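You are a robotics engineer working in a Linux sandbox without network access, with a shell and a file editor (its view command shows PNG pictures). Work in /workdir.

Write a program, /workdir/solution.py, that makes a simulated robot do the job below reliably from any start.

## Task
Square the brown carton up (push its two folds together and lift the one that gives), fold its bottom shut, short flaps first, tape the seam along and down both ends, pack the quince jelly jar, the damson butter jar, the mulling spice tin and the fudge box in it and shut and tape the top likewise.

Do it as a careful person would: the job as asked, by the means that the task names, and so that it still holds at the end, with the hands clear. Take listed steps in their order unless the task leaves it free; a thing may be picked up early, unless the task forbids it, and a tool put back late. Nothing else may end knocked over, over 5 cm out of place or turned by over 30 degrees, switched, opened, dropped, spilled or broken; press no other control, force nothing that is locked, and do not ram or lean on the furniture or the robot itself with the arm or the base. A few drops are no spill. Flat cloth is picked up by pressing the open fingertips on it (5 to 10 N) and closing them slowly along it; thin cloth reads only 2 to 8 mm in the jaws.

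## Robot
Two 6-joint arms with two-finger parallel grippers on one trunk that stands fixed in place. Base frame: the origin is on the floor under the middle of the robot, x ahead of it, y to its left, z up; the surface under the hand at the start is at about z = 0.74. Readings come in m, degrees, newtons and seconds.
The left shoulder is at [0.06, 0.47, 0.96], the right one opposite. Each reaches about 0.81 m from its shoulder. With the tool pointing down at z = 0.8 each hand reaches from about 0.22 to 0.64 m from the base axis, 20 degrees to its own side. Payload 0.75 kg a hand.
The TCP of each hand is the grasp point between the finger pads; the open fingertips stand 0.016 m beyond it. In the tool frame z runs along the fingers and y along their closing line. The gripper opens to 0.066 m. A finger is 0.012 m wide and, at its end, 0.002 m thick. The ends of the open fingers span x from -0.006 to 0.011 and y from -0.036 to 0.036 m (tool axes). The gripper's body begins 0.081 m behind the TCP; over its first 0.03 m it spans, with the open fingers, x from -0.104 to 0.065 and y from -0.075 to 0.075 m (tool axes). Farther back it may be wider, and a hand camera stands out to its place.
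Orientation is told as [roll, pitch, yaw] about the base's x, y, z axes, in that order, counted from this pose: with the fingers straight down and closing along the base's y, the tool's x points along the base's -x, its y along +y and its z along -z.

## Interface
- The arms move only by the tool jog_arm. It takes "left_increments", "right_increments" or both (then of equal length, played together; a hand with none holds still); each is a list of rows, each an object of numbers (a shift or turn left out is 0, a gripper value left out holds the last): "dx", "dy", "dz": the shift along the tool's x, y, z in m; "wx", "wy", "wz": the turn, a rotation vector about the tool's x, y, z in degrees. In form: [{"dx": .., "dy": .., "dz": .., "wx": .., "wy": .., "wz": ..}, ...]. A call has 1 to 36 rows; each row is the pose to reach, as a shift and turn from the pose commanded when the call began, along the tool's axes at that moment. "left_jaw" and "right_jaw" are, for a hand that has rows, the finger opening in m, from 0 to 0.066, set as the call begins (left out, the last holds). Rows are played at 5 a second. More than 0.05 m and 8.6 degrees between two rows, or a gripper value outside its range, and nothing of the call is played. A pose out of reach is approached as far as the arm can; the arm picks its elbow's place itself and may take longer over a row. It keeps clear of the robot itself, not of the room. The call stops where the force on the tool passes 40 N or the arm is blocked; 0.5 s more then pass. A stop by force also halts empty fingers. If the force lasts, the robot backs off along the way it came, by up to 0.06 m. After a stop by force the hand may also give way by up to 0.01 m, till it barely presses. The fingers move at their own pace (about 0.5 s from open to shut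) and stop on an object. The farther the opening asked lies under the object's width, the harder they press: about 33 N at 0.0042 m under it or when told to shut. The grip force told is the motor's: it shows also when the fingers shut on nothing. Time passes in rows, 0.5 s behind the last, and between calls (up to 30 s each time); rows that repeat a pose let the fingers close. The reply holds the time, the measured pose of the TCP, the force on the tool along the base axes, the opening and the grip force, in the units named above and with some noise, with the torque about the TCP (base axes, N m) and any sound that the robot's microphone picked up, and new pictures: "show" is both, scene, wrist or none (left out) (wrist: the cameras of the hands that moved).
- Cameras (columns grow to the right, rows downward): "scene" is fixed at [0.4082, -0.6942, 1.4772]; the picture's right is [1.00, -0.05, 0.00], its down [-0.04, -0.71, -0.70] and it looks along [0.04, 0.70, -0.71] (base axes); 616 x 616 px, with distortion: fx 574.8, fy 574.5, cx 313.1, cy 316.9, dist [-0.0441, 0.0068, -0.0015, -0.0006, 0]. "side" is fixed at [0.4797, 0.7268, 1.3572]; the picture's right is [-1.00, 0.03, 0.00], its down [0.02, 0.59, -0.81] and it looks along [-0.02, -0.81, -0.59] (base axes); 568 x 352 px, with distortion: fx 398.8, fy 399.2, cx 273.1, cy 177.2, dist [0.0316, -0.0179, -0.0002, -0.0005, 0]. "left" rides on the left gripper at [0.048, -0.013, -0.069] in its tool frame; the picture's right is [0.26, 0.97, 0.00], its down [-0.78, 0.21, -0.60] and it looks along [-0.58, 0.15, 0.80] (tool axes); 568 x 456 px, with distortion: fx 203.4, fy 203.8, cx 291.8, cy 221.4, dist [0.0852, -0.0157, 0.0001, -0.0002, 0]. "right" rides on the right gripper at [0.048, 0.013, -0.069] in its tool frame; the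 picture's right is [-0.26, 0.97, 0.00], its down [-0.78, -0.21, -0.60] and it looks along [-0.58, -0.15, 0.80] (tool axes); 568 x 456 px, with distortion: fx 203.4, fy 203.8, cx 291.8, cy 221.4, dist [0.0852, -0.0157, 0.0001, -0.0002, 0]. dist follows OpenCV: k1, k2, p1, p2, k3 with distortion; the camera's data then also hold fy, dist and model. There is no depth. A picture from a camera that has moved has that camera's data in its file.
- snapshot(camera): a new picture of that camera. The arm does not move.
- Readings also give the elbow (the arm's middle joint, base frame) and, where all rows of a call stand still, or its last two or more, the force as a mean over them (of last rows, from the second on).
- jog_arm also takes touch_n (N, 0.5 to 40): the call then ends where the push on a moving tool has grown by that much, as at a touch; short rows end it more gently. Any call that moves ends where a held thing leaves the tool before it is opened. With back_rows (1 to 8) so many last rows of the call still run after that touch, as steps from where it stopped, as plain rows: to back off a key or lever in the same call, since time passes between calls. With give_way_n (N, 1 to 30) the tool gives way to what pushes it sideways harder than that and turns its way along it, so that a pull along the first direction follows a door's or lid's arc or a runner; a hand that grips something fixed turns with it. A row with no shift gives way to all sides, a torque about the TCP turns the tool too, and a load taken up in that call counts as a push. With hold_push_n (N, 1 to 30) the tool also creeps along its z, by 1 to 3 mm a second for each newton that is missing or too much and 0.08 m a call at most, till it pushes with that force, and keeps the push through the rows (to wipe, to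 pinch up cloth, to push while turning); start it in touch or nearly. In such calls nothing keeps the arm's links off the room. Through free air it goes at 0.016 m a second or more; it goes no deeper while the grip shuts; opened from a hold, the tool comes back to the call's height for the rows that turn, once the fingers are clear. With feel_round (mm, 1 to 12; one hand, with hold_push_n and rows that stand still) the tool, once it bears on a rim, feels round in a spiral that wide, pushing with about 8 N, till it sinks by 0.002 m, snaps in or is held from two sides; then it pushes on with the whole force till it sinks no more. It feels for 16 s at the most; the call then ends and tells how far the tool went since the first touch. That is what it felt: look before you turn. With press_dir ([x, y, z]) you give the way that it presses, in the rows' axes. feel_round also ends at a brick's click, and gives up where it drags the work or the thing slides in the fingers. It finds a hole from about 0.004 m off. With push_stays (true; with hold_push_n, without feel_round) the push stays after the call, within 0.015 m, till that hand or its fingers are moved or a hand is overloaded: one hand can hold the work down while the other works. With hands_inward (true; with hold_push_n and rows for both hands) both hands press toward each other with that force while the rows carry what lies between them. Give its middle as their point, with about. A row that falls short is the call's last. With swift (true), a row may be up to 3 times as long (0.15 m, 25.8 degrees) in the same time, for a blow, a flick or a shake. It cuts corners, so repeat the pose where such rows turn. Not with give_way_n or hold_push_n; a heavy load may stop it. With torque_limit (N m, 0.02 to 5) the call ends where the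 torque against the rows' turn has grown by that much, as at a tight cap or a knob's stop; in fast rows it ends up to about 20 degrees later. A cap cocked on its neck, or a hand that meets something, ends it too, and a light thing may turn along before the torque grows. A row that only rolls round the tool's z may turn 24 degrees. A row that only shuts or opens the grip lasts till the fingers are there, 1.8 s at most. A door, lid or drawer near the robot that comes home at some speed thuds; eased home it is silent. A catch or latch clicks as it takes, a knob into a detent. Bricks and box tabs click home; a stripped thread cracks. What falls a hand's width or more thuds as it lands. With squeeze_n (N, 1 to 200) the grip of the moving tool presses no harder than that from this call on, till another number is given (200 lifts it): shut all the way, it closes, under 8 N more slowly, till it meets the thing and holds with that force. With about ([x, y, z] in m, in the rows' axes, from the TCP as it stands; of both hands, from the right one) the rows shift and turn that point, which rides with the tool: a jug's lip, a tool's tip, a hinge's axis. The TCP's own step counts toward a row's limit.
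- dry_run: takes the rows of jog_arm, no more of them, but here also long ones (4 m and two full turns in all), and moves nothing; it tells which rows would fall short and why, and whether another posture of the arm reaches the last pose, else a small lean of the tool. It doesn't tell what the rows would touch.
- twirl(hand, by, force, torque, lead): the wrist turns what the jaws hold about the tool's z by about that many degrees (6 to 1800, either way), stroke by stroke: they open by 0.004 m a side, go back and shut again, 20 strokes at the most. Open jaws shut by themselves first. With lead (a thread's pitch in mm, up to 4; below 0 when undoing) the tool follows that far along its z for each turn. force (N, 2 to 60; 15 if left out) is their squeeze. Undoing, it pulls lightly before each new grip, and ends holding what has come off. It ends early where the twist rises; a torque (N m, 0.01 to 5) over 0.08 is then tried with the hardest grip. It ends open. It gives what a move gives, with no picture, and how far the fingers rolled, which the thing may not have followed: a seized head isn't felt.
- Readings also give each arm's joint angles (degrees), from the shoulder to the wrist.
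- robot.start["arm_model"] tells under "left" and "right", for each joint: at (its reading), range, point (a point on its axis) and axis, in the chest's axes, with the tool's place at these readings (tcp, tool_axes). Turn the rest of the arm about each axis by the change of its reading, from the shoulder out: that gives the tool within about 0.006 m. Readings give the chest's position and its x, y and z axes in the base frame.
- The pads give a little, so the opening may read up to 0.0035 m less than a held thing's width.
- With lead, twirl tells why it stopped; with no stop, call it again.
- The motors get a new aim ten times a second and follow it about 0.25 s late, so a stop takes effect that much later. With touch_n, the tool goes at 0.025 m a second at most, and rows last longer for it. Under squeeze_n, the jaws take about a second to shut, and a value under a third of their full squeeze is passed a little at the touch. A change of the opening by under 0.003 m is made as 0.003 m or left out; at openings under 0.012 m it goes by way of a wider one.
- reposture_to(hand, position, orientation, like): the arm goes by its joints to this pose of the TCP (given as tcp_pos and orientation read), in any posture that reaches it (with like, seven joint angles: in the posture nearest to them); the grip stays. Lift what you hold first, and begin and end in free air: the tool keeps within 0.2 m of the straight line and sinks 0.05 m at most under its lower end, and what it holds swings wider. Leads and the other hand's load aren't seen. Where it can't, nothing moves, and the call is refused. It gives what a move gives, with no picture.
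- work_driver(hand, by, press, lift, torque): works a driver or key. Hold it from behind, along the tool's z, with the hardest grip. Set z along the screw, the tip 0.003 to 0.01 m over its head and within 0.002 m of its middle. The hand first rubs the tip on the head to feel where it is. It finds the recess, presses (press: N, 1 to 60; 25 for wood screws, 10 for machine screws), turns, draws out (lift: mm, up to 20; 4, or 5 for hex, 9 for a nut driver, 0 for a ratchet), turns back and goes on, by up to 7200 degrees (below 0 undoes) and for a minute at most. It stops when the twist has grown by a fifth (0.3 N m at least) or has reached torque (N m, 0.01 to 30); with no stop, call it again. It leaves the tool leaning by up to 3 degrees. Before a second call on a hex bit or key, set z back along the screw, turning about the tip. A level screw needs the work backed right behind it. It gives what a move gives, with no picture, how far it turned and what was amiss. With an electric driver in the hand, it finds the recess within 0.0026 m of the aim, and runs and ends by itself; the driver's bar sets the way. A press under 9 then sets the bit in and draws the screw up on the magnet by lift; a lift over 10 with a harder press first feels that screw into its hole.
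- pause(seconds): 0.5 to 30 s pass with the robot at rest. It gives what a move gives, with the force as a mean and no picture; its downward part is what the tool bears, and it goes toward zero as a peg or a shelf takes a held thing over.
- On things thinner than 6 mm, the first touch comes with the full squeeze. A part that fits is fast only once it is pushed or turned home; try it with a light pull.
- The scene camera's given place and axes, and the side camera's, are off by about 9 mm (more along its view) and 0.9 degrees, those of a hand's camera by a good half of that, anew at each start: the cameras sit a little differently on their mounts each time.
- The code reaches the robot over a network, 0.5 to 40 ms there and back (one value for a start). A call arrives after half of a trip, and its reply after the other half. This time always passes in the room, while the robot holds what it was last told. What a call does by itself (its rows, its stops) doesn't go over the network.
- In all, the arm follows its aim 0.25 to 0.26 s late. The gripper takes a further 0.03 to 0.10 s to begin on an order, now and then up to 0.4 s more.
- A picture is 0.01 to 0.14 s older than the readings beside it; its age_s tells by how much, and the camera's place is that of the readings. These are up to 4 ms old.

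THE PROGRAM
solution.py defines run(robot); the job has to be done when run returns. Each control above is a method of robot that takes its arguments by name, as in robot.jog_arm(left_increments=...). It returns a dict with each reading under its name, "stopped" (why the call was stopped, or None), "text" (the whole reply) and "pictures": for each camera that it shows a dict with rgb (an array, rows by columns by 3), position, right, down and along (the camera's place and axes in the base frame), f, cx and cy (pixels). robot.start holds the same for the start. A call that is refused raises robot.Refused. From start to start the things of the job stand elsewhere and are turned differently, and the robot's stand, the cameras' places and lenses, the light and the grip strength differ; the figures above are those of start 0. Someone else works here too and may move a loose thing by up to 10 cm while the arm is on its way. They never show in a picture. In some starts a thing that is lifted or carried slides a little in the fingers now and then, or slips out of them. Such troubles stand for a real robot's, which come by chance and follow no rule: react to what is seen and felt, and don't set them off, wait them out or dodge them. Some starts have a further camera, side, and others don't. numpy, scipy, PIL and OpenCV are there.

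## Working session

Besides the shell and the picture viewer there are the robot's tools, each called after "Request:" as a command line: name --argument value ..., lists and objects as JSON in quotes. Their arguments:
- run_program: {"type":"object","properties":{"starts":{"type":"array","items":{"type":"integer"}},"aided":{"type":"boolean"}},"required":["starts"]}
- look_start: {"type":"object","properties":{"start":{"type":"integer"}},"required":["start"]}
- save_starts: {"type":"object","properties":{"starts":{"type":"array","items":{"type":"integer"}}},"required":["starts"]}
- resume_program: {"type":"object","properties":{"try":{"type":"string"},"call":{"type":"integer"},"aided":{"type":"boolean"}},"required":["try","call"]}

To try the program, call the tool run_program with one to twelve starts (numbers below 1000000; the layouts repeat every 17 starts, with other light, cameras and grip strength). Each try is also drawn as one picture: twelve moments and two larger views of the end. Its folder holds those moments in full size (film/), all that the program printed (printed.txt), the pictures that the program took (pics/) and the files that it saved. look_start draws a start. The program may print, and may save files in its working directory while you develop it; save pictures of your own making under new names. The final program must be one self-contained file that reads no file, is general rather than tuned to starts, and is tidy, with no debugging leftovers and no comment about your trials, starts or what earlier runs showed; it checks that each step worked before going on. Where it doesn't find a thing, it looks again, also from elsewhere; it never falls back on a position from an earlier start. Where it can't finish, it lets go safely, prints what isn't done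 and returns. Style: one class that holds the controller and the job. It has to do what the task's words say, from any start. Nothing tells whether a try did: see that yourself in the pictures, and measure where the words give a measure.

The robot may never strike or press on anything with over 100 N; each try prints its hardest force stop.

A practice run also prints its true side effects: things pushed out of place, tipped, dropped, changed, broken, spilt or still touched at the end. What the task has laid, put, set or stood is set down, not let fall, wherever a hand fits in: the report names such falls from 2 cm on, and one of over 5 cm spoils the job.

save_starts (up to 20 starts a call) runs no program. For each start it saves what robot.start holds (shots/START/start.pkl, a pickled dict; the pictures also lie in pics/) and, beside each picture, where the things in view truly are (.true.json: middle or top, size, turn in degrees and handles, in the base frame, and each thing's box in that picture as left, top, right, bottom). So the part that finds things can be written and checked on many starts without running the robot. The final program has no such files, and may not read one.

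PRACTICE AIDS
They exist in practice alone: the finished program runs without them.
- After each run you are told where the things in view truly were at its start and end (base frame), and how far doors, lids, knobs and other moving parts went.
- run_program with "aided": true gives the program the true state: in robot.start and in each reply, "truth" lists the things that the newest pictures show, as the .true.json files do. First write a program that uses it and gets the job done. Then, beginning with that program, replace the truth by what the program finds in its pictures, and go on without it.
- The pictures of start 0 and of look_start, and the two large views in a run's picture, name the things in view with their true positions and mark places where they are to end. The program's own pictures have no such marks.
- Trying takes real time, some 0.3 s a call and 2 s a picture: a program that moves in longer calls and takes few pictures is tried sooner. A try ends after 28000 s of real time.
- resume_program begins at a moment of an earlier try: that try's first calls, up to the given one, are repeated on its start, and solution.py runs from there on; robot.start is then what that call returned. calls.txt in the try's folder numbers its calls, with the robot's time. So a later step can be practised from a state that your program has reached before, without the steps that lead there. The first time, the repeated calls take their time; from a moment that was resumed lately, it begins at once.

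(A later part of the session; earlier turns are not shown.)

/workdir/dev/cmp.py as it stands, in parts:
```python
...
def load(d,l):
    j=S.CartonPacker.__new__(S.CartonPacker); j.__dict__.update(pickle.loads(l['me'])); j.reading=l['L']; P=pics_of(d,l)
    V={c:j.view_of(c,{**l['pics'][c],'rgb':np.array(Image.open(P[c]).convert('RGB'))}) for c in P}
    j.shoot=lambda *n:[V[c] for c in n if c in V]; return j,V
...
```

```bash
cd /workdir; sed -n 420,810p src/d_job.py; cat src/z_final.py
```

```text
        self.move(right=self.over_gun(), right_jaw=OPEN, swing=True)
        self.find_gun()
        self.suit_gun_to_wrist()
        self.move(right=self.gun_grip(0, 0.07), swing=True)
        self.move(right=[self.gun_grip(0, 0.04), self.gun_grip(0)], step=0.018)
        self.take('right', 'tape gun', 0.015, 0.035, hold=4, squeeze_n=10)
        self.move(right=[self.gun_grip(droop) for droop in sweep(4, GUN_DROOP, 4)])
        self.grip('right', 0.0, squeeze_n=200)
        self.gun_lifted = True
        self.move(right=self.gun_grip(GUN_DROOP, 0.07))
        self.see_gun_in_hand()

    def fetch_gun(self):
        self.retry(self.take_gun, self.drop_gun_grip)

    def drop_gun_grip(self):
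        """After trouble the gun is laid down, to be taken afresh."""
        if self.gun_lifted:
            self.lay_gun_down()
        self.release('right', OPEN, squeeze_n=200)
        self.back_off('right')

    def lay_gun_down(self):
        if self.gun_lifted:
            self.move(right=self.gun_grip(GUN_DROOP, 0.09), swing=True)
            self.gun_lifted = False
            lowering = [self.gun_grip(droop) for droop in sweep(GUN_DROOP, 0, 5)]
            self.move(right=[self.gun_grip(GUN_DROOP, 0.02)] + lowering, step=0.02)
        self.release('right', OPEN)

    def put_gun_back(self):
        self.retry(self.lay_gun_down, lambda: self.back_off('right'))
        self.move(right=[self.gun_grip(0, 0.07), self.over_gun()], swing=True)
        self.find_gun()

    def lay_tape(self):
        self.retry(self.stroke, self.break_off_stroke)
        self.lift_gun(left=[raised(self.goal['left'], 0.09), self.lookout('left')])
        if self.rips:
            raise RuntimeError('the tape has not parted')
        self.check_shut()

    def stroke(self):
        """Lays one strip: up the far wall, along the seam and down the near wall."""
        if not self.gun_lifted:
            self.fetch_gun()
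        self.move(right=[self.gun_pose(0.13, 0.06, 14, -0.14), self.gun_pose(0.143, 0.045, 14)], swing=True)
        self.see_gun_in_hand()
        self.rips = 0
        self.tape_far_wall()
        self.tape_seam()
        self.tape_near_wall()

    def lift_gun(self, **other_hand):
        """Takes the gun off the carton and aside, which parts a tape that is not yet cut."""
        a, _, h = self.roller()
        a, tilt = (-0.16, 38) if a < -0.11 else (0.143 if a > 0.11 else a, 14)
        self.move(right=self.gun_pose(a, h + 0.015, tilt), step=0.012)
        self.move(right=[self.gun_pose(a, 0.07, tilt), self.gun_pose(-0.02, 0.08, 15, -0.17)], **other_hand)

    def break_off_stroke(self):
        if self.gun_lifted:
            self.lift_gun()
        else:
            self.back_off('right')
        self.find_carton(shear=1.5)

    def tape_far_wall(self):
        """The handle stands upright at first, or the gun's side plate would keep the roller off the wall."""
        self.move(right=[self.gun_pose(0.143, h, 14, 0.003) for h in (0.045, -0.055)], step=0.02)
        self.move(right=self.gun_pose(0.118, -0.055, 9, 0.003), step=0.01)
        for a in (0.1, 0.094, 0.088):
            self.move(right=self.gun_pose(a, -0.055, 3, 0.003), step=0.006, hold=1)
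            if self.rips:
                break
        for h, tilt in ((-0.045, 4), (-0.035, 6), (-0.025, 8), (-0.015, 10), (-0.005, 12)):
            self.move(right=self.gun_pose(min(a, 0.094), h, tilt, 0.003), step=0.004)
        if self.rips < 2:
            raise RuntimeError('the tape did not take on the far wall')

    def tape_seam(self):
        """Rolls over the far edge, and along the seam till the roller drops off the near edge."""
        before = self.rips
        over_edge = (0.1, 0.012), (0.095, 0.014), (0.085, 0), (0.05, -0.004)
        self.move(right=[self.gun_pose(a, h, 10, 0.002) for a, h in over_edge], step=0.008)
        if self.rips <= before:
            raise RuntimeError('the tape did not take on the seam')
        self.see_gun_in_hand()
        b = 0.003 - np.clip(self.roller()[1], -0.01, 0.01)
        self.hold_beside_seam()
        self.move(right=[self.gun_pose(-0.02, -0.008, 10, b), self.gun_pose(-0.1, -0.008, 12, b + 0.003)], step=0.012)
        press = self.lag('right')[2]
        for a in np.arange(-0.112, -0.16, -0.008):
            self.move(right=self.gun_pose(a, -0.008, 14, b + 0.005))
            if self.lag('right')[2] < press - 0.005:
                break
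        if self.rips < before + 3:
            raise RuntimeError('the tape ran off the seam')

    def hold_beside_seam(self):
        """The left hand makes way for the gun and holds the carton down by its left edge."""
        axes = aim(self.turn - 70, 55)
        if np.linalg.norm(to_rotvec(axes.T @ self.goal['left'][1])) > 30:
            self.move(left=(self.at(-0.04, 0, 0.05), aim(self.turn, 50)))
            self.move(left=[(self.at(-0.08, 0.07, 0.06), aim(self.turn - 30, 30)), (self.at(0, 0.06, 0.04), axes)],
                      swing=True)
            self.move(left=[(self.at(0, 0.052, 0.004), axes), (self.at(-0.003, 0.063, -0.028), axes)],
                      left_jaw=0.04, step=0.018)

    def on_near_wall(self, a, h, tilt=64):
        return self.gun_pose(a, h, tilt, 0.005)

    def tape_near_wall(self):
        """Each rip tells of 2 cm laid. The gun turns in the jaws as it presses, so it is seen anew each time."""
        self.move(right=[self.on_near_wall(-0.135, -0.004, 30), self.on_near_wall(-0.14, 0.002, 60)], step=0.012)
        before, laid = self.rips, 0
        for attempt in range(3):
            self.see_gun_in_hand()
            first = 0.004 * attempt - 0.003 - 0.02 * laid
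            a = self.press_near_wall(first)
            for h in sweep(first, -0.05, 0.009):
                self.move(right=self.on_near_wall(a, h), step=0.0035)
                laid = max(laid, self.rips - before)
                if laid in (0, 3) or self.rips < before:
                    break
            if laid > 2 or self.rips < before:
                break
            self.move(right=self.on_near_wall(-0.135, h), step=0.012)
        if laid < 2:
            raise RuntimeError('the tape did not take on the near wall')
        self.cut_tape(a, h)

    def press_near_wall(self, h):
        """Presses the roller in till the tape takes, short of sliding the carton; gives the a to roll down at."""
        before = self.rips
        self.move(right=self.on_near_wall(-0.135, h), step=0.012)
        for a in (-0.115, -0.109, -0.104, -0.099, -0.094):
            self.move(right=self.on_near_wall(a, h), step=0.005, hold=1)
            if self.rips != before or self.lag('right') @ rot_z(self.turn)[:, 0] < -0.012:
                break
        return a + 0.002

    def cut_tape(self, a, h):
        """Rocks the gun back till its blade bites."""
        for tilt in (50, 42):
            if self.rips:
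                self.move(right=self.on_near_wall(a, h, tilt), hold=1)

    # ---------------------------------------------------------------- turning over and packing

    def clamp(self, hand, gap, h, pitch, spin, roll=0.0):
        """The pose of a hand at a long wall, `gap` off it, rolled about the line between the hands."""
        side = 1 if hand == 'left' else -1
        axes = from_rotvec(rot_z(self.turn)[:, 1] * roll) @ aim(self.turn - 90 * side, 90 - pitch, spin)
        return self.at(0, side * (0.0785 + gap), h), axes

    def both(self, poses_of):
        return {hand: poses_of(hand) for hand in HANDS}

    def squeeze(self, lag):
        """Steps the hands toward each other till they are held off by the lag; gives their goals' gap to the walls."""
        across = rot_z(self.turn)[:, 1]
        for _ in range(10):
            self.move(left=(self.goal['left'][0] - 0.004 * across, self.goal['left'][1]),
                      right=(self.goal['right'][0] + 0.004 * across, self.goal['right'][1]))
            held_off = (self.lag('left') - self.lag('right')) @ across
            if held_off > lag or (held_off > lag / 2 and -across @ self.reading['right_wrist_force'] > 11):
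                return (self.goal['left'][0] - self.goal['right'][0]) @ across / 2 - 0.0785
        raise RuntimeError('the carton is not between the hands')

    def carry(self, place, turn, poses_of, parts):
        """Moves the carton between the hands to a place; poses_of(hand, part of the way) tells how they hold it."""
        centre, start, poses = self.centre, self.turn, {hand: [] for hand in HANDS}
        for part in np.linspace(0, 1, parts + 1)[1:]:
            self.centre, self.turn = centre + (place - centre) * part, start + (turn - start) * part
            for hand in HANDS:
                poses[hand].append(poses_of(hand, part))
        self.move(**poses)

    def turn_over(self):
        self.move(right=self.lookout('right'), swing=True)
        self.find_carton(shear=1.5)
        self.slide_to_lane()
        self.roll_over()
        self.move(left=(self.at(0, 0.25, 0.16), aim(-90, 35)), swing=True)

    def slide_to_lane(self):
        """Slides the carton to where level hands keep clear of the goods and the gun, and turns it straight."""
        self.move(**self.both(lambda hand: self.clamp(hand, 0.05, 0.04, 45, 180)),
                  left_jaw=OPEN, right_jaw=OPEN, swing=True)
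        self.find_carton(shift=0.004, turn=2, shear=1)
        self.move(**self.both(lambda hand: [self.clamp(hand, gap, -0.045, 40, 180) for gap in (0.03, 0.008)]))
        gap = self.squeeze(0.006)
        least, most = self.gun[0][1] + 0.33, self.nearest_goods() - 0.34
        lane = np.clip(self.centre[1], least, most) if least < most else (least + most) / 2
        self.carry(self.centre, 0, lambda hand, part: self.clamp(hand, gap, -0.045, 40, 180), 5)
        lane = max(lane, 0.22 - np.sqrt(0.585 ** 2 - (self.centre[0] - SHOULDER['left'][0]) ** 2))
        self.carry(vec(self.centre[0], lane), 0,
                   lambda hand, part: self.clamp(hand, gap, -0.045, 40 - 15 * part ** 2, 180), 8)
        self.move(**self.both(lambda hand: self.clamp(hand, 0.014, -0.045, 25, 180)))

    def roll_over(self):
        """Only the pads grip card, so the hands lie almost level while they clamp the carton and roll it."""
        def pose(hand, h, pitch, roll=0.0):
            return self.clamp(hand, gap, h, pitch, 180, 6 - roll)

        self.see_carton(shear=1)
        gap, h = 0.007, -0.055
        self.move(**self.both(lambda hand: pose(hand, h, 10)), left_jaw=0.04, right_jaw=0.04)
        gap = self.squeeze(0.016)
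        top, low = 0.94 - self.rim, TABLE + 0.003 - h - self.rim
        self.carry(vec(self.turning_x, self.centre[1]), 0,
                   lambda hand, part: pose(hand, h + (top - h) * part ** 0.6, 10 - 5 * part), 8)
        self.carry(self.centre, 0, lambda hand, part: pose(hand, top, 5 - 10 * part, 180 * part), 32)
        self.carry(self.centre, 0, lambda hand, part: pose(hand, top + (low - top) * part, -5 - 9 * part, 180), 12)
        self.rim, gap = RIM_UPRIGHT, 0.004
        self.move(**self.both(lambda hand: pose(hand, -0.035, -25, 180)), step=0.008)
        self.move(**self.both(lambda hand: [self.clamp(hand, 0.035, -0.02, 40, 0), self.clamp(hand, 0.08, 0.1, 50, 0)]),
                  left_jaw=OPEN, right_jaw=OPEN)
        self.flaps[:], self.flap_doubt[:], self.skew = 0, 3, -self.skew
        self.find_carton()

    def spread_flaps(self):
        """Bends both long flaps outward at once, to make room for the hand."""
        def inside(hand, angle, height=0.0):
            side = 1 if hand == 'left' else -1
            axes = lean(self.turn - 90 * side, np.interp(angle, (0, 60), (24, 4)), aim(self.turn, 0))
            finger = self.on_flap(LEFT if side > 0 else RIGHT, -angle, 0.052) + vec(0, 0, height)
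            return finger + 0.033 * side * axes[:, 1], axes

        self.shift_sideways(-0.142, 1)
        self.move(**self.both(lambda hand: inside(hand, -15, 0.06)), left_jaw=OPEN, right_jaw=OPEN, swing=True)
        self.find_carton(shift=0.004, turn=2, shear=1)
        self.move(**self.both(lambda hand: [inside(hand, -15, 0.06), inside(hand, -15)]
                              + [inside(hand, angle) for angle in sweep(0, 112, 8)]))
        self.move(**self.both(lambda hand: [inside(hand, 80), inside(hand, 50, 0.02), inside(hand, 40, 0.09)]))
        self.move(left=(self.at(0, 0.22, 0.2), aim(-90, 25)), right=self.clamp('right', 0.1, 0.12, 45, 0), swing=True)
        for side in (LEFT, RIGHT):
            self.expect(side, -55, 12)
        self.find_carton(shear=1)
        self.flap_doubt[:] = 2

    def shift_sideways(self, least, most):
        """Pushes the upright carton left, or hooks it right, with the right hand's open fingers at its right wall."""
        if least <= self.centre[1] <= most:
            return
        pushing = self.centre[1] < least
        way_in = (((0.1, 0.02, 35), (0.075, -0.02, 30), (0.012, -0.045, 27)) if pushing
                  else ((-0.03, 0.06, 70), (-0.03, -0.022, 75)))
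        self.move(right=[self.clamp('right', *pose, 0) for pose in way_in], right_jaw=OPEN)
        self.turn, self.centre = 0, vec(self.centre[0], least + 0.008 if pushing else most - 0.008)
        self.move(right=self.clamp('right', 0 if pushing else -0.004, *way_in[-1][1:], 0), step=0.014)
        self.move(right=[self.clamp('right', *pose, 0) for pose in way_in[::-1] + ((0.1, 0.12, 45),)])
        self.find_carton(shear=1)

    def nearest_goods(self):
        return min(place[1] for place, _ in self.goods.values())

    def grasp_pose(self, name, azimuth, tilt, height=0.0):
        return vec(*self.goods[name][0], BOARD + GOODS[name] - GRIP_DEPTH[name] + height), aim(azimuth, tilt)

    def pick(self, name, tilt):
        azimuth = self.choose_azimuth(name)
        self.shift_sideways(-1, self.goods[name][0][1] - 0.21)
        self.move(left=self.grasp_pose(name, azimuth, tilt, 0.13), left_jaw=OPEN, swing=True)
        self.look_twice(lambda: self.see_good(name), name)
        self.move(left=self.grasp_pose(name, azimuth, tilt, 0.06))
        self.look_twice(lambda: self.see_good(name), name)
        self.move(left=[self.grasp_pose(name, azimuth, tilt, 0.04), self.grasp_pose(name, azimuth, tilt)], step=0.015)
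        self.take('left', name, 0.036, 0.06, hold=4, squeeze_n=12 if name == 'fudge box' else 200)
        self.move(left=self.grasp_pose(name, azimuth, tilt, 0.2 - GOODS[name]))

    def choose_azimuth(self, name):
        place, yaw = self.goods[name]
        toward = np.degrees(np.arctan2(*(place - SHOULDER['left'][:2])[::-1]))
        others = [other[0] - place for key, other in self.goods.items() if key != name]
        if name == 'fudge box':
            options = [yaw - 90, yaw + 90]
        elif others:
            nearest = min(others, key=np.linalg.norm)
            options = np.degrees(np.arctan2(nearest[1], nearest[0])) + np.arange(45, 360, 90)
        else:
            options = [toward]
        return min(options, key=lambda azimuth: abs((azimuth - toward + 180) % 360 - 180))

    def place(self, name, a, b, azimuth, tilt, tip):
        def pose(a, b, lift):
            axes = lean(self.turn, tip * np.clip((0.14 - lift) / 0.05, 0, 1), aim(self.turn + azimuth, tilt))
            height = FLOOR - self.rim + GOODS[name] - GRIP_DEPTH[name] + 0.026 * sin(tip) + lift
            return self.at(a, b, height), lean(self.turn - 90, np.interp(lift, (0.02, 0.1), (0, 10)), axes)

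        lane = SHOULDER['left'][1] - np.sqrt(0.595 ** 2 - (self.centre[0] - 0.06) ** 2)
        self.shift_sideways(lane - 0.008, lane + 0.012)
        self.check_held(name)
        self.move(left=pose(0, 0.14, 0.165), swing=True)
        self.find_carton(shift=0.005, turn=2, shear=1)
        way = [pose(a * 0.3, 0.06, 0.145), pose(a * 0.6, b * 0.4 + 0.01, 0.105), pose(a, b, 0.05)]
        self.move(left=way, step=0.02)
        self.move(left=pose(a, b, 0.004), step=0.012)
        self.check_held(name)
        if self.lag('left')[2] > 0.017:
            raise RuntimeError(f'the {name} does not go down to the floor of the carton')
        self.release('left', 0.063)
        self.move(left=way[::-1])
        self.look_twice(lambda: self.see_packed(name, a, b), name)
        del self.goods[name]
        self.move(left=pose(0, 0.14, 0.165))
        self.find_carton(shift=0.005, turn=2, shear=1)

    def check_held(self, name):
        if self.held['left'] != name or self.width('left') < 0.036:
            self.held['left'] = None
            raise RuntimeError(f'the {name} slipped out of the fingers')

    def pack(self, name, a, b, azimuth, tilt, tip=0.0):
        """Sets a thing down at a, b, the fingers tilted toward an azimuth and tipped toward the far wall."""
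        def attempt():
            if name in self.goods:
                if not self.held['left']:
                    self.pick(name, tilt)
                self.place(name, a, b, azimuth, tilt, tip)

        self.retry(attempt, lambda: self.back_off('left'), 4)

    def after_tow(self, way):
        """The carton's centre and turn after its far right corner has been pulled along a straight way."""
        corner, turn = vec(0.106, -0.071, 0), self.turn
        for _ in range(10):
            turn += np.degrees(np.cross(rot_z(turn) @ corner, way / 10)[2] / 0.023)
        return (self.at(*corner) + way - rot_z(turn) @ corner)[:2], turn

    def miss_of_top_place(self, place):
        (centre, turn), (best_centre, best_turn) = place, self.top_place
        return np.linalg.norm(np.r_[(centre - best_centre) / vec(0.01, 0.02), (turn - best_turn) / 3])

    def slide_to_top_place(self):
        """Tows the carton by its far right corner to where its top can be taped; it turns as it trails."""
        def corner(inset, h):
            return self.at(0.102 - inset, inset - 0.068, h), aim(self.turn + 20, 18, -20)

        self.move(right=corner(0.025, 0.09), right_jaw=0.0, left=(self.at(-0.03, 0.22, 0.18), aim(-70, 35)), swing=True)
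        self.find_carton(shift=0.005, turn=2, shear=1)
        self.move(right=[corner(0.02, 0.04), corner(0.015, -0.025), corner(0, -0.025)])
        self.centre, self.turn = min((self.after_tow(vec(x, y, 0)) for x in np.arange(-0.04, 0.08, 0.005)
                                      for y in np.arange(-0.2, -0.05, 0.005)), key=self.miss_of_top_place)
        self.move(right=corner(-0.004, -0.025), step=0.012)
        self.move(right=[corner(0.015, -0.025), corner(0.025, 0.1)])
        self.find_carton(shift=0.015, turn=8, shear=1)

    def finish(self):
        self.move(right=self.lookout('right'), swing=True)
        self.check_shut()

    def steps(self):
        taping = [('fetch the tape gun', self.fetch_gun), ('tape the seam', self.lay_tape),
                  ('put the gun back', self.put_gun_back)]
        packing = [(f'pack the {name}', partial(self.pack, name, *place)) for name, place in PACKING.items()]
        return [('find the things', self.survey), ('square the carton up', self.square_up),
                ('stand it bottom up', self.stand_up), ('fold the bottom shut', self.shut_flaps), *taping,
                ('turn it over', self.turn_over), ('spread the top flaps', self.spread_flaps), *packing,
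                ('slide the carton', self.slide_to_top_place),
                ('fold the top shut', self.shut_flaps), *taping, ('finish', self.finish)]

    def set_down(self, hand):
        """Puts down what a hand holds: the gun and the goods where they came from, the carton where it is."""
        name = self.held[hand]
        if name == 'tape gun':
            if self.gun_lifted and abs(self.roller()[1]) < 0.1:
                self.lift_gun()
            self.lay_gun_down()
        elif name in GOODS:
            self.back_off(hand)
            self.move(**{hand: raised(self.taken_at[hand], 0.16)}, swing=True)
            self.move(**{hand: raised(self.taken_at[hand], 0.002)}, step=0.015)
        elif name == 'carton':
            self.feel({hand: vec(0, 0, -0.008)}, 20)
        self.held[hand] = None

    def let_go(self):
        for hand in HANDS[::-1]:
            try:
                self.set_down(hand)
                self.back_off(hand)
            except RuntimeError as trouble:
                print(f'The {hand} hand is not clear, as {trouble}.')

    def work(self):
        steps = self.steps()
        for number, (name, step) in enumerate(steps):
            try:
                step()
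            except Exception as trouble:
                print(f'Could not {name}, as {trouble}.')
                print('Not done:', ', '.join(name for name, _ in steps[number:]))
                self.let_go()
                return
        print('The carton is packed, shut and taped.')


def run(robot):
    CartonPacker(robot).work()
```

```bash
cd /workdir; cat src/b_motion.py; cat src/a_math.py
```

```text
class CartonPacker:
    """The controller of both arms, the eyes and the job."""

    def __init__(self, robot):
        self.robot = robot
        self.reading = robot.start
        self.init_sight()
        self.joints = {hand: self.read_joints(hand) for hand in HANDS}
        self.goal = {hand: self.pose(hand) for hand in HANDS}
        self.sent = dict(self.goal)
        self.sense = {hand: np.zeros(6) for hand in HANDS}
        self.held = {hand: None for hand in HANDS}
        self.taken_at = dict(self.goal)
        self.slackened = set()
        self.gun_lifted = False
        self.rips = 0

    # ---------------------------------------------------------------- moving

    def call(self, control, **arguments):
        """Calls the robot, and counts the rips with which tape has come off the roll since it last parted."""
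        try:
            reply = getattr(self.robot, control)(**arguments)
        except self.robot.Refused as refusal:
            raise RuntimeError(f'the robot refused a move ({refusal})') from refusal
        self.reading = {**self.reading, 'stopped': None, **reply}
        for line in reply.get('text', '').splitlines():
            for sound in re.findall(r'\b(rip|snap)\b', line) if line.startswith('heard') else ():
                self.rips = self.rips + 1 if sound == 'rip' else 0
        return reply

    def read_pose(self, hand):
        axes = Rotation.from_euler('xyz', self.reading[hand + '_orientation'], degrees=True).as_matrix() @ TOOL_DOWN
        return np.array(self.reading[hand + '_tcp_pos']) + TCP_TO_TIP * axes[:, 2], axes

    def read_joints(self, hand):
        return np.delete(np.array(self.reading[hand + '_joint angles'], float), 2)

    def true_joints(self, hand):
        return self.read_joints(hand) + self.state[JOINTS[hand]]

    def pose(self, hand):
        """The pose as read, put right by what the cameras have told of the joints' errors."""
        return corrected(hand, self.read_joints(hand), self.state[JOINTS[hand]], self.read_pose(hand))

    def lag(self, hand):
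        """How far the fingertips are held off their goal."""
        return self.pose(hand)[0] - self.goal[hand][0]

    def width(self, hand):
        return self.reading[hand + '_grip_width']

    def reach(self, hand, pose, near):
        joints = inverse(hand, pose, near)
        if joints is None:
            raise RuntimeError(f'a place is out of the {hand} arm\'s reach')
        return joints

    def straight_path(self, hand, poses, step):
        path, (point, axes) = [], self.goal[hand]
        for end_point, end_axes in poses:
            turn = to_rotvec(axes.T @ end_axes)
            count = max(1, int(np.ceil(max(np.linalg.norm(end_point - point) / step, np.linalg.norm(turn) / 6.2))))
            path += [(point + (end_point - point) * part, axes @ from_rotvec(turn * part))
                     for part in np.arange(1, count + 1) / count]
            point, axes = end_point, end_axes
        return path

    def swinging_path(self, hand, poses, step):
        """Straight lines for the fingertips on which the tool turns evenly by the joints, for long ways."""
        path, point, joints, parts = [], self.goal[hand][0], self.joints[hand], np.linspace(0, 1, 31)
        for pose in poses:
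            change, shift = self.reach(hand, pose, None) - joints, pose[0] - point
            samples = [forward(hand, joints + change * part)[1] for part in parts]
            least = max(np.linalg.norm(shift) / 30 / step, np.abs(change).max() / 30 / 12)
            rows = np.cumsum([0] + [max(least, np.linalg.norm(to_rotvec(a.T @ b)) / 6.5)
                                    for a, b in zip(samples, samples[1:])])
            count = max(1, int(np.ceil(rows[-1])))
            path += [(point + shift * part, forward(hand, joints + change * part)[1])
                     for part in np.interp(np.arange(1, count + 1) / count * rows[-1], rows, parts)]
            point, joints = pose[0], joints + change
        return path

    def commands(self, hand, path):
        """For each pose of a path: the pose to send, the joint angles and their sense of turning."""
        joints, sense, result = self.joints[hand], self.sense[hand], []
        for pose in path:
            following = self.reach(hand, pose, joints)
            sense = np.clip(sense + (following - joints) / 0.25, -1, 1)
            joints = following
            errors = self.state[JOINTS[hand]] + friction_lag(hand, joints, sense, self.gun_lifted and hand == 'right')
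            result.append((forward(hand, np.clip(joints - errors, *(JOINT_RANGE + vec(0.5, -0.5)).T)), joints, sense))
        return result

    def row(self, hand, pose):
        point, axes = self.sent[hand]
        shift = axes.T @ (pose[0] - point - TCP_TO_TIP * (pose[1][:, 2] - axes[:, 2]))
        return dict(zip(('dx', 'dy', 'dz', 'wx', 'wy', 'wz'), map(float, [*shift, *to_rotvec(axes.T @ pose[1])])))

    def plan(self, targets, step, hold, swing):
        """Paths of equal length for the hands and their commands, in rows that are short enough."""
        draw = self.swinging_path if swing else self.straight_path
        paths = {hand: draw(hand, poses if isinstance(poses, list) else [poses], step)
                 for hand, poses in targets.items()}
        count = max(map(len, paths.values())) + hold
        paths = {hand: path + path[-1:] * (count - len(path)) for hand, path in paths.items()}
        planned = {hand: self.commands(hand, path) for hand, path in paths.items()}
        for hand, commands in planned.items():
            points = [self.sent[hand][0]] + [command[0][0] for command in commands]
            if np.linalg.norm(np.diff(points, axis=0), axis=1).max() > 0.046 and step > 0.008:
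                return self.plan(targets, 0.75 * step, hold, swing)
        return paths, planned, count

    def move(self, step=0.028, hold=0, swing=False, left=None, right=None, **orders):
        """Takes the hands through a pose or a list of poses."""
        targets = {hand: poses for hand, poses in zip(HANDS, (left, right)) if poses is not None}
        paths, planned, count = self.plan(targets, step, hold, swing)
        done = 0
        while done < count:
            rows = {hand + '_increments': [self.row(hand, command[0]) for command in commands[done:done + 36]]
                    for hand, commands in planned.items()}
            stop = self.call('jog_arm', **rows, **orders).get('stopped')
            if stop:
                self.after_stop(stop, [hand for hand in HANDS if hand not in paths])
                done = min(done + int(stop.split('row ')[1].split()[0]), count - 1)
                return self.move(step, **{hand: path[done:] for hand, path in paths.items()})
            done = min(done + 36, count)
            for hand, path in paths.items():
                self.sent[hand], self.joints[hand], self.sense[hand] = planned[hand][done - 1]
                self.goal[hand] = path[done - 1]
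                if np.abs(self.true_joints(hand) - self.joints[hand]).max() > 45:
                    self.joints[hand] = self.true_joints(hand)
        for hand in self.slackened.intersection(paths) if swing else ():
            self.repose(hand, self.goal[hand])

    def after_stop(self, stop, idle):
        """A stop slackens both arms: an idle one presses again. What an idle hand loses is missed later."""
        goals, self.slackened = dict(self.goal), set(HANDS)
        for hand in HANDS:
            self.sent[hand], self.goal[hand] = self.read_pose(hand), self.pose(hand)
            self.joints[hand] = self.true_joints(hand)
        culprit = 'left' if 'left hand' in stop else 'right'
        for hand in idle:
            if hand != culprit:
                self.move(**{hand: goals[hand]})
        if 'held thing left' not in stop:
            raise RuntimeError(f'the {culprit} arm was blocked')
        name, self.held[culprit] = self.held[culprit], None
        self.gun_lifted = self.gun_lifted and name != 'tape gun'
        if name and culprit not in idle:
            raise RuntimeError(f'the {name} slipped out of the fingers')

    def repose(self, hand, pose):
        """Goes to a pose from any posture, which also tells exactly what the arm is commanded."""
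        self.joints[hand] = self.reach(hand, pose, None)
        point, axes = self.sent[hand] = self.commands(hand, [pose])[0][0]
        self.goal[hand] = pose
        self.slackened.discard(hand)
        self.call('reposture_to', hand=hand, position=(point - TCP_TO_TIP * axes[:, 2]).tolist(),
                  orientation=Rotation.from_matrix(axes @ TOOL_DOWN).as_euler('xyz', degrees=True).tolist(),
                  like=np.insert(self.joints[hand], 2, 0).tolist())

    def grip(self, hand, opening, hold=2, **options):
        self.move(hold=hold, **{hand: self.goal[hand], hand + '_jaw': opening}, **options)

    def take(self, hand, name, least, most, **options):
        """Shuts the jaws and checks that something of the right width is in them."""
        self.grip(hand, 0.0, **options)
        if not least < self.width(hand) < most:
            raise RuntimeError(f'the {name} is not in the jaws')
        self.held[hand], self.taken_at[hand] = name, self.goal[hand]

    def release(self, hand, opening, **options):
        self.held[hand] = None
        self.grip(hand, opening, **options)

    def feel(self, steps, tries):
        """Steps each hand by its given shift until it no longer follows."""
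        ways = {hand: shift / np.linalg.norm(shift) for hand, shift in steps.items()}
        history = {hand: [] for hand in steps}
        for _ in range(tries):
            for hand, way in list(ways.items()):
                history[hand].append((-self.lag(hand) @ way, -way @ self.reading[hand + '_wrist_force']))
                lag, force = history[hand][-1] - np.min(history[hand][-4:], axis=0)
                if lag > 0.006 or (lag > 0.0025 and force > 9 and history[hand][-1][1] > 14):
                    del ways[hand]
            if not ways:
                return True
            self.move(**{hand: (self.goal[hand][0] + steps[hand], self.goal[hand][1]) for hand in ways})
        return False
"""Erects a flat carton, tapes its bottom, packs four goods in it and tapes its top.

A pose is a pair (point between the fingertips, tool axes). The standing carton's own
coordinates are a along the seam, b to the left of it and h up from the rim.
"""
import re
from functools import partial
from itertools import product

import cv2
import numpy as np
from scipy.ndimage import gaussian_filter1d, maximum_filter1d
from scipy.optimize import minimize
from scipy.spatial.distance import pdist
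from scipy.spatial.transform import Rotation

HANDS = ('left', 'right')
TABLE = 0.74

# Arms
SHOULDER = {'left': np.array([0.06, 0.47, 0.96]), 'right': np.array([0.06, -0.47, 0.96])}
JOINT_SIGN = {'left': np.array([-1, 1, 1, -1, 1, -1]), 'right': np.ones(6)}
JOINT_RANGE = np.array([[-175, 175], [-104, 70], [2, 178], [-175, 175], [-105, 126], [-175, 175]])
JOINT_SLACK = np.array([0, 0, 0, 5, 3, 9])
UPPER_ARM, ELBOW_OFFSET, FOREARM, WRIST_TO_TIP, TCP_TO_TIP = 0.3, 0.05955, 0.3, 0.2157, 0.016
TOOL_DOWN = np.diag([-1.0, 1.0, -1.0])
OPEN = 0.066

# Carton, between the middles of its walls
HALF_LONG, HALF_WIDE, WALL, FLAP = 0.1118, 0.0767, 0.101, 0.076
RIM_UPSIDE_DOWN, RIM_UPRIGHT, FLOOR = TABLE + 0.176, TABLE + 0.105, TABLE + 0.008
FAR, LEFT, NEAR, RIGHT = range(4)

# Goods: their heights, the depth of the grip, and the place and way of the hand in the carton
GOODS = {'fudge box': 0.036, 'spice tin': 0.05, 'quince jar': 0.072, 'damson jar': 0.072}
GRIP_DEPTH = {'fudge box': 0.014, 'spice tin': 0.014, 'quince jar': 0.018, 'damson jar': 0.018}
PACKING = {'fudge box': (0.055, -0.018, -90, 11, 22), 'spice tin': (-0.005, -0.035, -90, 15),
           'quince jar': (-0.005, 0.032, -90, 3), 'damson jar': (-0.066, 0.0, -180, 10)}
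BOARD = TABLE + 0.008

# Tape gun: u runs from the handle to the head, v across it, w up as it lies
GUN_MIDDLE_HEIGHT = TABLE + 0.029
GUN_GRIP = np.array([-0.05, -0.0165, -0.006])
GUN_ROLLER = np.array([0.1415, -0.05, 0.0])
GUN_DROOP = 48
GUN_SEAT = np.array([0.006, 0.001, 0.0035, 0, 0, 0])
GUN_WEIGHT_CENTRE = np.array([0.06, -0.02, 0.04])

# What the eyes estimate: the carton, and for each camera its mount's error, its wobble and its arm's joint errors
CAMERAS = ('scene', 'side', 'left', 'right')
X, Y, TURN, SHEAR, LIFT, TIP_A, TIP_B, FLAPS = *range(7), slice(7, 11)
MOUNT, WOBBLE, JOINTS = ({name: slice(first + 18 * k, first + 18 * k + 6) for k, name in enumerate(CAMERAS)}
                         for first in (11, 17, 23))
STATE_SIZE = 11 + 18 * len(CAMERAS)


def vec(*values):
    return np.array(values, float)


def cos(angle):
    return np.cos(np.radians(angle))


def sin(angle):
    return np.sin(np.radians(angle))


def rot_x(angle):
    return np.array([[1, 0, 0], [0, cos(angle), -sin(angle)], [0, sin(angle), cos(angle)]])


def rot_y(angle):
    return np.array([[cos(angle), 0, sin(angle)], [0, 1, 0], [-sin(angle), 0, cos(angle)]])


def rot_z(angle):
    return np.array([[cos(angle), -sin(angle), 0], [sin(angle), cos(angle), 0], [0, 0, 1]])


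def from_rotvec(turn):
    return Rotation.from_rotvec(turn, degrees=True).as_matrix()


def to_rotvec(axes):
    return Rotation.from_matrix(axes).as_rotvec(degrees=True)


def aim(azimuth, tilt, spin=0):
    """Tool axes with the fingers tilted from straight down toward an azimuth, spun about themselves."""
    return rot_z(azimuth) @ rot_y(180 - tilt) @ rot_z(spin)


def lean(azimuth, tilt, axes):
    """The tool axes with the fingertips swung toward an azimuth."""
    return rot_z(azimuth) @ rot_y(-tilt) @ rot_z(-azimuth) @ axes


def raised(pose, height):
    return pose[0] + vec(0, 0, height), pose[1]


def sweep(first, last, step=10):
    return np.linspace(first, last, int(np.ceil(abs(last - first) / step)) + 1)


def arm_chain(hand, joints):
    """The elbow, the wrist, the fingertip pose and the six joint axes."""
    q = joints * JOINT_SIGN[hand]
    waist = rot_z(q[0])
    elbow = SHOULDER[hand] + waist @ rot_y(q[1]) @ vec(ELBOW_OFFSET, 0, UPPER_ARM)
    forearm = waist @ rot_y(q[1] + q[2])
    wrist = elbow + FOREARM * forearm[:, 2]
    rolled = forearm @ rot_z(q[3])
    tool = rolled @ rot_y(q[4]) @ rot_z(q[5])
    axes = np.array([vec(0, 0, 1), waist[:, 1], waist[:, 1], forearm[:, 2], rolled[:, 1], tool[:, 2]])
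    return elbow, wrist, (wrist + WRIST_TO_TIP * tool[:, 2], tool), axes * JOINT_SIGN[hand][:, None]


def forward(hand, joints):
    return arm_chain(hand, joints)[2]


def corrected(hand, joints, errors, pose):
    """A pose that rides with the tool, after the joints have turned on by the errors."""
    before, after = forward(hand, joints), forward(hand, joints + errors)
    turn = after[1] @ before[1].T
    return after[0] + turn @ (pose[0] - before[0]), turn @ pose[1]


def inverse(hand, pose, near=None):
    """Joint angles for a pose, nearest to `near` or else with the wrist bent down; None out of reach."""
    wrist = pose[0] - WRIST_TO_TIP * pose[1][:, 2] - SHOULDER[hand]
    out, reach = np.hypot(wrist[0], wrist[1]), np.linalg.norm(wrist)
    upper, offset = np.hypot(ELBOW_OFFSET, UPPER_ARM), np.arctan2(ELBOW_OFFSET, UPPER_ARM)
    if not 0.05 < reach < upper + FOREARM:
        return None
    lift = np.arccos((upper ** 2 + reach ** 2 - FOREARM ** 2) / (2 * upper * reach))
    bend = np.arccos((upper ** 2 + FOREARM ** 2 - reach ** 2) / (2 * upper * FOREARM))
    arm = np.degrees([np.arctan2(wrist[1], wrist[0]), np.arctan2(out, wrist[2]) - lift - offset,
                      np.pi - bend + offset])
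    m = (rot_z(arm[0]) @ rot_y(arm[1] + arm[2])).T @ pose[1]
    options = [np.r_[arm, np.degrees([np.arctan2(s * m[1, 2], s * m[0, 2]), s * np.arccos(np.clip(m[2, 2], -1, 1)),
                                      np.arctan2(s * m[2, 1], -s * m[2, 0])])] * JOINT_SIGN[hand] for s in (1, -1)]
    joints = options[0]
    if near is not None:
        joints = near + min(((q - near + 180) % 360 - 180 for q in options), key=np.linalg.norm)
    return joints if np.all(np.abs(joints - np.clip(joints, *JOINT_RANGE.T)) <= JOINT_SLACK) else None


def gun_in_hand(seat):
    """The gun's middle and axes in the tool's, when it sits shifted and turned by `seat` from the aimed grip."""
    axes = from_rotvec(seat[3:]) @ (rot_y(-GUN_DROOP) @ TOOL_DOWN @ rot_z(180)).T
    return vec(0, 0, -TCP_TO_TIP) + axes @ (seat[:3] - GUN_GRIP), axes


def friction_lag(hand, joints, sense, with_gun):
    """How far each joint trails its command after turning in the given sense (-1 to 1)."""
    elbow, wrist, (point, tool), axes = arm_chain(hand, joints)
    levers = point + tool @ GUN_WEIGHT_CENTRE - np.array([SHOULDER[hand], SHOULDER[hand], elbow, wrist, wrist, wrist])
    softness = vec(0, 0.15 - 0.1 * sense[1], 0.04, 0.65, 0.35, 1.0)
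    sag = np.sum(axes * np.cross(levers, vec(0, 0, -9.81)), axis=1) * softness
    elbow, wrist = elbow - SHOULDER[hand], wrist - SHOULDER[hand]
    outward = vec(wrist[0], wrist[1], 0) / np.hypot(wrist[0], wrist[1])
    load = 9.81 * (0.775 * elbow + 1.275 * wrist + 0.063 * tool[:, 2]) @ outward
    rising = vec(-0.12, -0.55 + 0.12 * load, 0, -0.2, -0.22, -0.2)
    falling = vec(0.12, 0.4 + 0.25 * load, 0.8, 0.2, 0.22, 0.2)
    return (rising + falling) / 2 + (rising - falling) / 2 * sense + with_gun * sag
```

```bash
cd /workdir; ls shots | tr '\n' ' '; echo; ls shots/210 shots/210/pics; python3 -c "
import json
print(json.dumps(json.load(open('shots/210/pics/000_scene.true.json')))[:2500])
"; cat src/w_dev.py | head -120; cat dev/cmp.py; cat dev/ov.py | head -60
```

```text
0 1 10 11 12 13 14 15 16 2 207 210 211 3 300 301 302 303 304 305 306 307 308 309 310 311 312 313 314 315 316 317 318 319 320 321 322 323 324 325 326 327 328 329 330 331 332 333 334 335 336 337 338 339 340 341 342 343 344 345 346 347 348 349 350 351 352 353 354 355 356 4 5 6 7 8 9 
shots/210:
pics
start.pkl

shots/210/pics:
000_left.json
000_left.png
000_left.true.json
000_right.json
000_right.png
000_right.true.json
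000_scene.json
000_scene.png
000_scene.true.json
000_side.json
000_side.png
000_side.true.json
{"time_s": 0.0, "things": [{"name": "brown carton", "centre": [0.37, -0.14, 0.742], "size": [0.22, 0.101, 0.004], "yaw": -90.0, "tilt": 0, "foot_top_z": [0.74, 0.743]}, {"name": "quince jelly jar", "centre": [0.354, 0.187, 0.784], "size": [0.054, 0.054, 0.072], "yaw": -173.0, "tilt": 0, "foot_top_z": [0.748, 0.82], "box": [217, 204, 250, 254]}, {"name": "brown carton inside", "top": [0.325, -0.14, 0.818], "size": [0.208, 0.138], "yaw": -90.0}, {"name": "damson butter jar", "centre": [0.264, 0.185, 0.784], "size": [0.054, 0.054, 0.072], "yaw": -173.0, "tilt": 0, "foot_top_z": [0.748, 0.82], "box": [165, 214, 199, 265]}, {"name": "mulling spice tin", "centre": [0.352, 0.287, 0.773], "size": [0.052, 0.052, 0.05], "yaw": 173.0, "tilt": 0, "foot_top_z": [0.748, 0.798], "box": [204, 185, 235, 223]}, {"name": "fudge box", "centre": [0.262, 0.285, 0.766], "size": [0.052, 0.078, 0.036], "yaw": -176.0, "tilt": 0, "foot_top_z": [0.748, 0.784], "box": [152, 195, 190, 239]}, {"name": "brown carton left wall", "centre": [0.37, -0.105, 0.748], "moves": "turns", "axis": [-1.0, 0.0, 0.0], "pivot": [0.37, -0.18, 0.749], "now": 2.0, "shut_open": [90.0, 0.0], "box": [246, 319, 338, 402]}, {"name": "brown carton left bottom flap", "centre": [0.285, -0.105, 0.748], "handles": [[0.255, -0.129, 0.749]], "moves": "turns", "axis": [0.0, -1.0, 0.03], "pivot": [0.323, -0.105, 0.748], "now": 0.0, "shut_open": [90.0, 0.0], "box": [197, 333, 271, 415]}, {"name": "brown carton front bottom flap", "centre": [0.281, -0.14, 0.742], "handles": [[0.251, -0.104, 0.742]], "moves": "turns", "axis": [0.0, 1.0, 0.0], "pivot": [0.319, -0.14, 0.742], "now": 0.0, "shut_open": [90.0, 0.0], "box": [195, 346, 268, 462]}, {"name":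 "brown carton left top flap", "centre": [0.455, -0.105, 0.748], "handles": [[0.485, -0.105, 0.748]], "moves": "turns", "axis": [0.0, 1.0, -0.03], "pivot": [0.417, -0.105, 0.748], "now": 0.0, "shut_open": [90.0, 0.0], "box": [306, 310, 387, 386]}, {"name": "brown carton front top flap", "centre": [0.459, -0.14, 0.742], "handles": [[0.489, -0.14, 0.742]], "moves": "turns", "axis": [0.0, -1.0, 0.0], "pivot": [0.421, -0.14, 0.742], "now": 0.0, "shut_open": [90.0, 0.0], "box": [341, 312, 389, 388]}, {"name": "preserves board", "centre": [0.308, 0.236, 0.744], "size": [0.17, 0.19, 0.008], "yaw": -179.0, "tilt": 0, "foot_top_z": [0.74, 0.748], "box": [149, 201, 263, 279]}, {"name": "brown carton back wall", "centre": [0.37, -0.29, 0.751], "moves": "turns", "axis": [-1.0, 0.0, 0.0], "p


# ======================================================================== development wrapper
import glob, os, pickle, time, traceback


def rpy_of(axes):
    return Rotation.from_matrix(axes @ TOOL_DOWN).as_euler('xyz', degrees=True)


def true_standing(T):
    c = T['brown carton']; A = (c['yaw'] + 90) % 180 - 90; P = {'front': np.array(c['centre'][:2])}
    for k in ('left', 'right', 'back'):
        for n, f in ((k + ' wall', 'centre'), (k + ' bottom flap', 'pivot'), (k + ' top flap', 'pivot')):
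            if n in T: P[k] = np.array(T[n][f][:2]); break
    if 'back' in P: m = (P['front'] + P['back']) / 2
    elif 'left' in P and 'right' in P: m = (P['left'] + P['right']) / 2
    else: m = np.array(T['inside']['top'][:2])
    d = rot_z(-A)[:2, :2] @ (P['front'] - m); skew = np.degrees(np.arctan(d[0] / d[1]))
    flaps = {}
    for n, t in T.items():
        if 'flap' in n and t['pivot'][2] > c['centre'][2]:
            d = rot_z(-A)[:2, :2] @ (np.array(t['pivot'][:2]) - m)
            flaps[(FAR if d[0] > 0 else NEAR) if n.split()[0] in ('left', 'right') else (LEFT if d[1] > 0 else RIGHT)] = t['now']
    return m, A, skew, flaps


def true_opening(T):
    return T['left wall']['now'] if 'left wall' in T else T['right wall']['now'] if 'right wall' in T else 180 - T['back wall']['now'] if 'back wall' in T else np.nan


def true_roller(T, centre, turn, rim, guess):
    from scipy.optimize import least_squares
    t = T.get('red tape gun')
    if not t or 'handles' not in t: return None
    d = np.subtract(t['handles'][0], t['centre'])
    def res(r):
        G = guess @ from_rotvec(r)
        return np.r_[(G @ [-.093, -.0165, 0] - d) * 2000, (np.degrees(np.arccos(G[2, 2])) - t['tilt']) / .3, ((np.degrees(np.arctan2(G[1, 0], G[0, 0])) - t['yaw'] + 180) % 360 - 180) * np.hypot(G[0, 0], G[1, 0]) / .4, r / 15]
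    G = guess @ from_rotvec(least_squares(res, np.zeros(3)).x); M = rot_z(turn); g = M.T @ G
    return (t['centre'] + G @ GUN_ROLLER - vec(*centre, rim)) @ M, np.degrees(np.arctan2(g[0, 0], -g[2, 0])), round(np.degrees(np.arcsin(g[0, 2])))


TRUE_NAME = {'fudge box': 'fudge box', 'spice tin': 'mulling spice tin', 'quince jar': 'quince jelly jar', 'damson jar': 'damson butter jar'}


class Logged(CartonPacker):
    KEEP = ('robot', 'out', 'log', 'reading', 'began', 'looks', 'T')

    def __init__(self, robot):
        self.n = 0; self.out = open('out.txt', 'w'); self.log = []; self.looks = []; self.began = time.time(); self.T = {}; self.first = 0; self.sounds = []
        self.note_truth(robot.start)
        super().__init__(robot)
        if robot.start['time'] > 0:
            key = self.key(robot.start)
            best = (1e9,)
            for f in sorted(glob.glob('/workdir/runs/*/states.pkl'))[::-1]:
                for k, v in pickle.load(open(f, 'rb')).items():
                    d = np.abs(np.subtract(k, key)); d = max(d[0] * 0.002, d[1:].max())
                    if d < best[0]: best = (d, f, v)
            if best[0] > 0.006: raise SystemExit('no state for ' + str(key))
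            self.__dict__.update(best[2]); self.say('resumed', best[:2], self.first)

    @staticmethod
    def key(r): return (round(r['time'], 1), *r['left_tcp_pos'], *r['right_tcp_pos'])

    def say(self, *a): print(*a, file=self.out, flush=True)

    def note_truth(self, reply):
        if 'truth' in reply: self.T = {t['name'].replace('brown carton ', ''): t for t in reply['truth']}

    def truth_text(self):
        T, o = self.T, ''
        if 'brown carton' in T:
            c = T['brown carton']
            if 60 < c['tilt'] < 120:
                try:
                    m, A, sk, fl = true_standing(T)
                    o += f"S({m[0]*1000:.0f},{m[1]*1000:.0f},{c['centre'][2]*1000:.0f}) A{A:.0f} t{c['tilt']} sk{sk:.0f} " + ' '.join('FLNR'[k] + f'{v:.0f}' for k, v in sorted(fl.items()))
                except Exception: o += 'S?'
            else: o += f"C({c['centre'][0]*1000:.0f},{c['centre'][1]*1000:.0f},{c['centre'][2]*1000:.0f}) y{c['yaw']:.0f} t{c['tilt']} th{true_opening(T):.0f}"
        return o

    def call(self, control, **arguments):
        reply = super().call(control, **arguments); self.n += 1; self.note_truth(reply)
        self.sounds += [x.strip() for line in reply.get('text', '').splitlines() if line.startswith('heard:') for x in line[6:].split(',')]
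        self.log.append(dict(n=self.n, control=control, L={k: v for k, v in reply.items() if k != 'pictures'}))
        if control == 'jog_arm': self.pending = [h for h in HANDS if h + '_increments' in arguments]
        return reply

    def move(self, *a, **k):
        import sys
        f = sys._getframe(1)
        while f.f_code.co_name in ('move', 'grip', 'feel', 'take', 'release', 'after_stop', 'carry', 'drag'): f = f.f_back
        n = len(self.sounds)
        try: super().move(*a, **k)
        finally:
            L = self.reading; s = f"[{self.n}] {f.f_code.co_name}:{f.f_lineno} t={L['time']} {self.truth_text()}"
            for h in HANDS:
                if k.get(h) is not None: s += f" |{h[0]} e={np.round(self.lag(h)*1000).astype(int)} F={np.round(L[h+'_wrist_force']).astype(int)} w={L[h+'_grip_width']*1000:.0f}"
            if self.sounds[n:]: s += ' HEARD ' + ','.join(self.sounds[n:])
            if L.get('stopped'): s += ' STOP ' + L['stopped'][:90]
            self.say(s + self.extra())
            self.log[-1]['goal'] = dict(self.goal); self.log[-1]['at'] = (f.f_code.co_name, f.f_lineno)

    def extra(self):
        s = ''
        if self.gun_lifted and self.T.get('red tape gun', {}).get('tilt', 0) > 65:
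            r = true_roller(self.T, self.centre, self.turn, self.rim, self.pose('right')[1] @ gun_in_hand(self.gun_seat)[1])
            if r: s += f" roller{np.round(r[0]*1000).astype(int)}/{np.round((self.roller()-r[0])*1000).astype(int)} l{r[1]:.0f} k{r[2]}"
        elif self.T.get('red tape gun', {}).get('tilt', 0) > 1: t = self.T['red tape gun']; s += f" G{t['centre']} y{t['yaw']} t{t['tilt']}"
        for k, n in TRUE_NAME.items():
            t = self.T.get(n)
            if t and (t['foot_top_z'][0] > .7495 or t['tilt'] > 1): s += f" {k[:3]}{np.round(np.array(t['centre'])*1000).astype(int)}t{t['tilt']}"
        return s

    def work(self):
        S = {}; steps = self.steps()
        try:
            for i in range(self.first, min(len(steps), LAST + 1)):
"cmp.py runs tag[,tag] : re-runs saved looks with the built solution.py"
import os; os.environ['OMP_NUM_THREADS']=os.environ['OPENBLAS_NUM_THREADS']='1'
import sys,pickle,glob,numpy as np,cv2
from ov import pics_of
from PIL import Image
from multiprocessing import Pool
cv2.setNumThreads(1)
sys.path.insert(0,'/workdir'); import solution as S
def load(d,l):
    j=S.CartonPacker.__new__(S.CartonPacker); j.__dict__.update(pickle.loads(l['me'])); j.reading=l['L']; P=pics_of(d,l)
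    V={c:j.view_of(c,{**l['pics'][c],'rgb':np.array(Image.open(P[c]).convert('RGB'))}) for c in P}
    j.shoot=lambda *n:[V[c] for c in n if c in V]; return j,V
def one(d):
    K=pickle.load(open(d+'/looks.pkl','rb')); o=d[-3:]
    for l in K:
        if l['tag'] not in sys.argv[2].split(','): continue
        if l['tag']=='see_packed':
            j,V=load(d,l); n=list(S.GOODS)[l['step']-9]; sc=lambda n,a,b:j.locate([V['left']],n,j.at(a,b,0)[:2],.026,S.YAWS.get(n,[0.]),.002)[0][0]
            o+=f" {n[:3]} {sc(n,*S.PACKING[n][:2]):.2f}"
            if l['step']==9: o+=f"(absent {sc(n,-.05,-.018):.2f})"
            if l['step']<12: m=list(S.GOODS)[l['step']-8]; o+=f"(next {sc(m,*S.PACKING[m][:2]):.2f})"
        if l['tag']=='see_good' and l['step']==9:
            j,V=load(d,l); n='fudge box'; r=[]; f=j.refine; j.refine=lambda *a:r.append(f(*a)) or r[-1]; j.see_good(n); t=l['T'][n]
            o+=f" {r[0][0]:.2f} e{np.round((r[0][1]-t['centre'][:2])*1000).astype(int)}{(r[0][2]-t['yaw']+90)%180-90:.0f}"
        if l['tag']=='see_carton' and 9<=l['step']<=10 and 'calls' in l:
            j,V=load(d,l); a,k=l['calls'][0]; j.see_carton(*a,**k); o+=f" {np.round((j.state[:3]-l['after'][:3])*[1000,1000,1]).astype(int)}"
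    return o
if __name__=='__main__':
    with Pool(2) as p: print('\n'.join(p.map(one,sorted(glob.glob('/workdir/runs/'+sys.argv[1])),1)))
"overlay the read arm on a scene/side picture"
import sys,pickle,glob,numpy as np,cv2
from cam import *
import geo
from scipy.spatial.transform import Rotation as R
from PIL import Image
import os
def sums(d):
    if not os.path.exists(d+'/sums.pkl'):
        pickle.dump({f:int(np.array(Image.open(f).convert('RGB')).sum()) for f in sorted(glob.glob(d+'/pics/*.png'))},open(d+'/sums.pkl','wb'))
    return pickle.load(open(d+'/sums.pkl','rb'))
def pics_of(d,look):
    S=sums(d); return {c:f for c,p in look['pics'].items() for f,v in S.items() if v==p['sum'] and f.endswith('_'+c+'.png')}
if __name__=='__main__':
    ims=[]
    for spec in sys.argv[1:]:
        run,name,idx,cam=spec.split(':'); d='/workdir/runs/'+run
        l=[l for l in pickle.load(open(d+'/looks.pkl','rb')) if l['at'][0]==name][int(idx)]
        c=Cam.load(pics_of(d,l)[cam]); im=cv2.resize(np.uint8(255*(c.rgb/255.)**.55),None,fx=3,fy=3,interpolation=cv2.INTER_CUBIC); r=l['L']
        for h in ('left','right'):
            A=R.from_euler('xyz',r[h+'_orientation'],degrees=True).as_matrix()@np.diag([-1,1,-1.])
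            P=r[h+'_tcp_pos']+geo.hand(r[h+'_grip_width'])@A.T
            for u in c.px(np.r_[P,[r[h+'_elbow']],[r[h+'_tcp_pos']-.2*A[:,2]]]):
                if np.isfinite(u).all(): cv2.circle(im,tuple(int(x) for x in u*3+1),2,(0,255,0),-1)
        u=(c.px(np.array(r['right_tcp_pos'])+[0,0,.05])*3).astype(int); im=np.pad(im,((400,400),(400,400),(0,0)))
        ims.append(im[u[1]+50:u[1]+750,u[0]+50:u[0]+750])
    Image.fromarray(np.hstack(ims)).save('/tmp/m.png')
```

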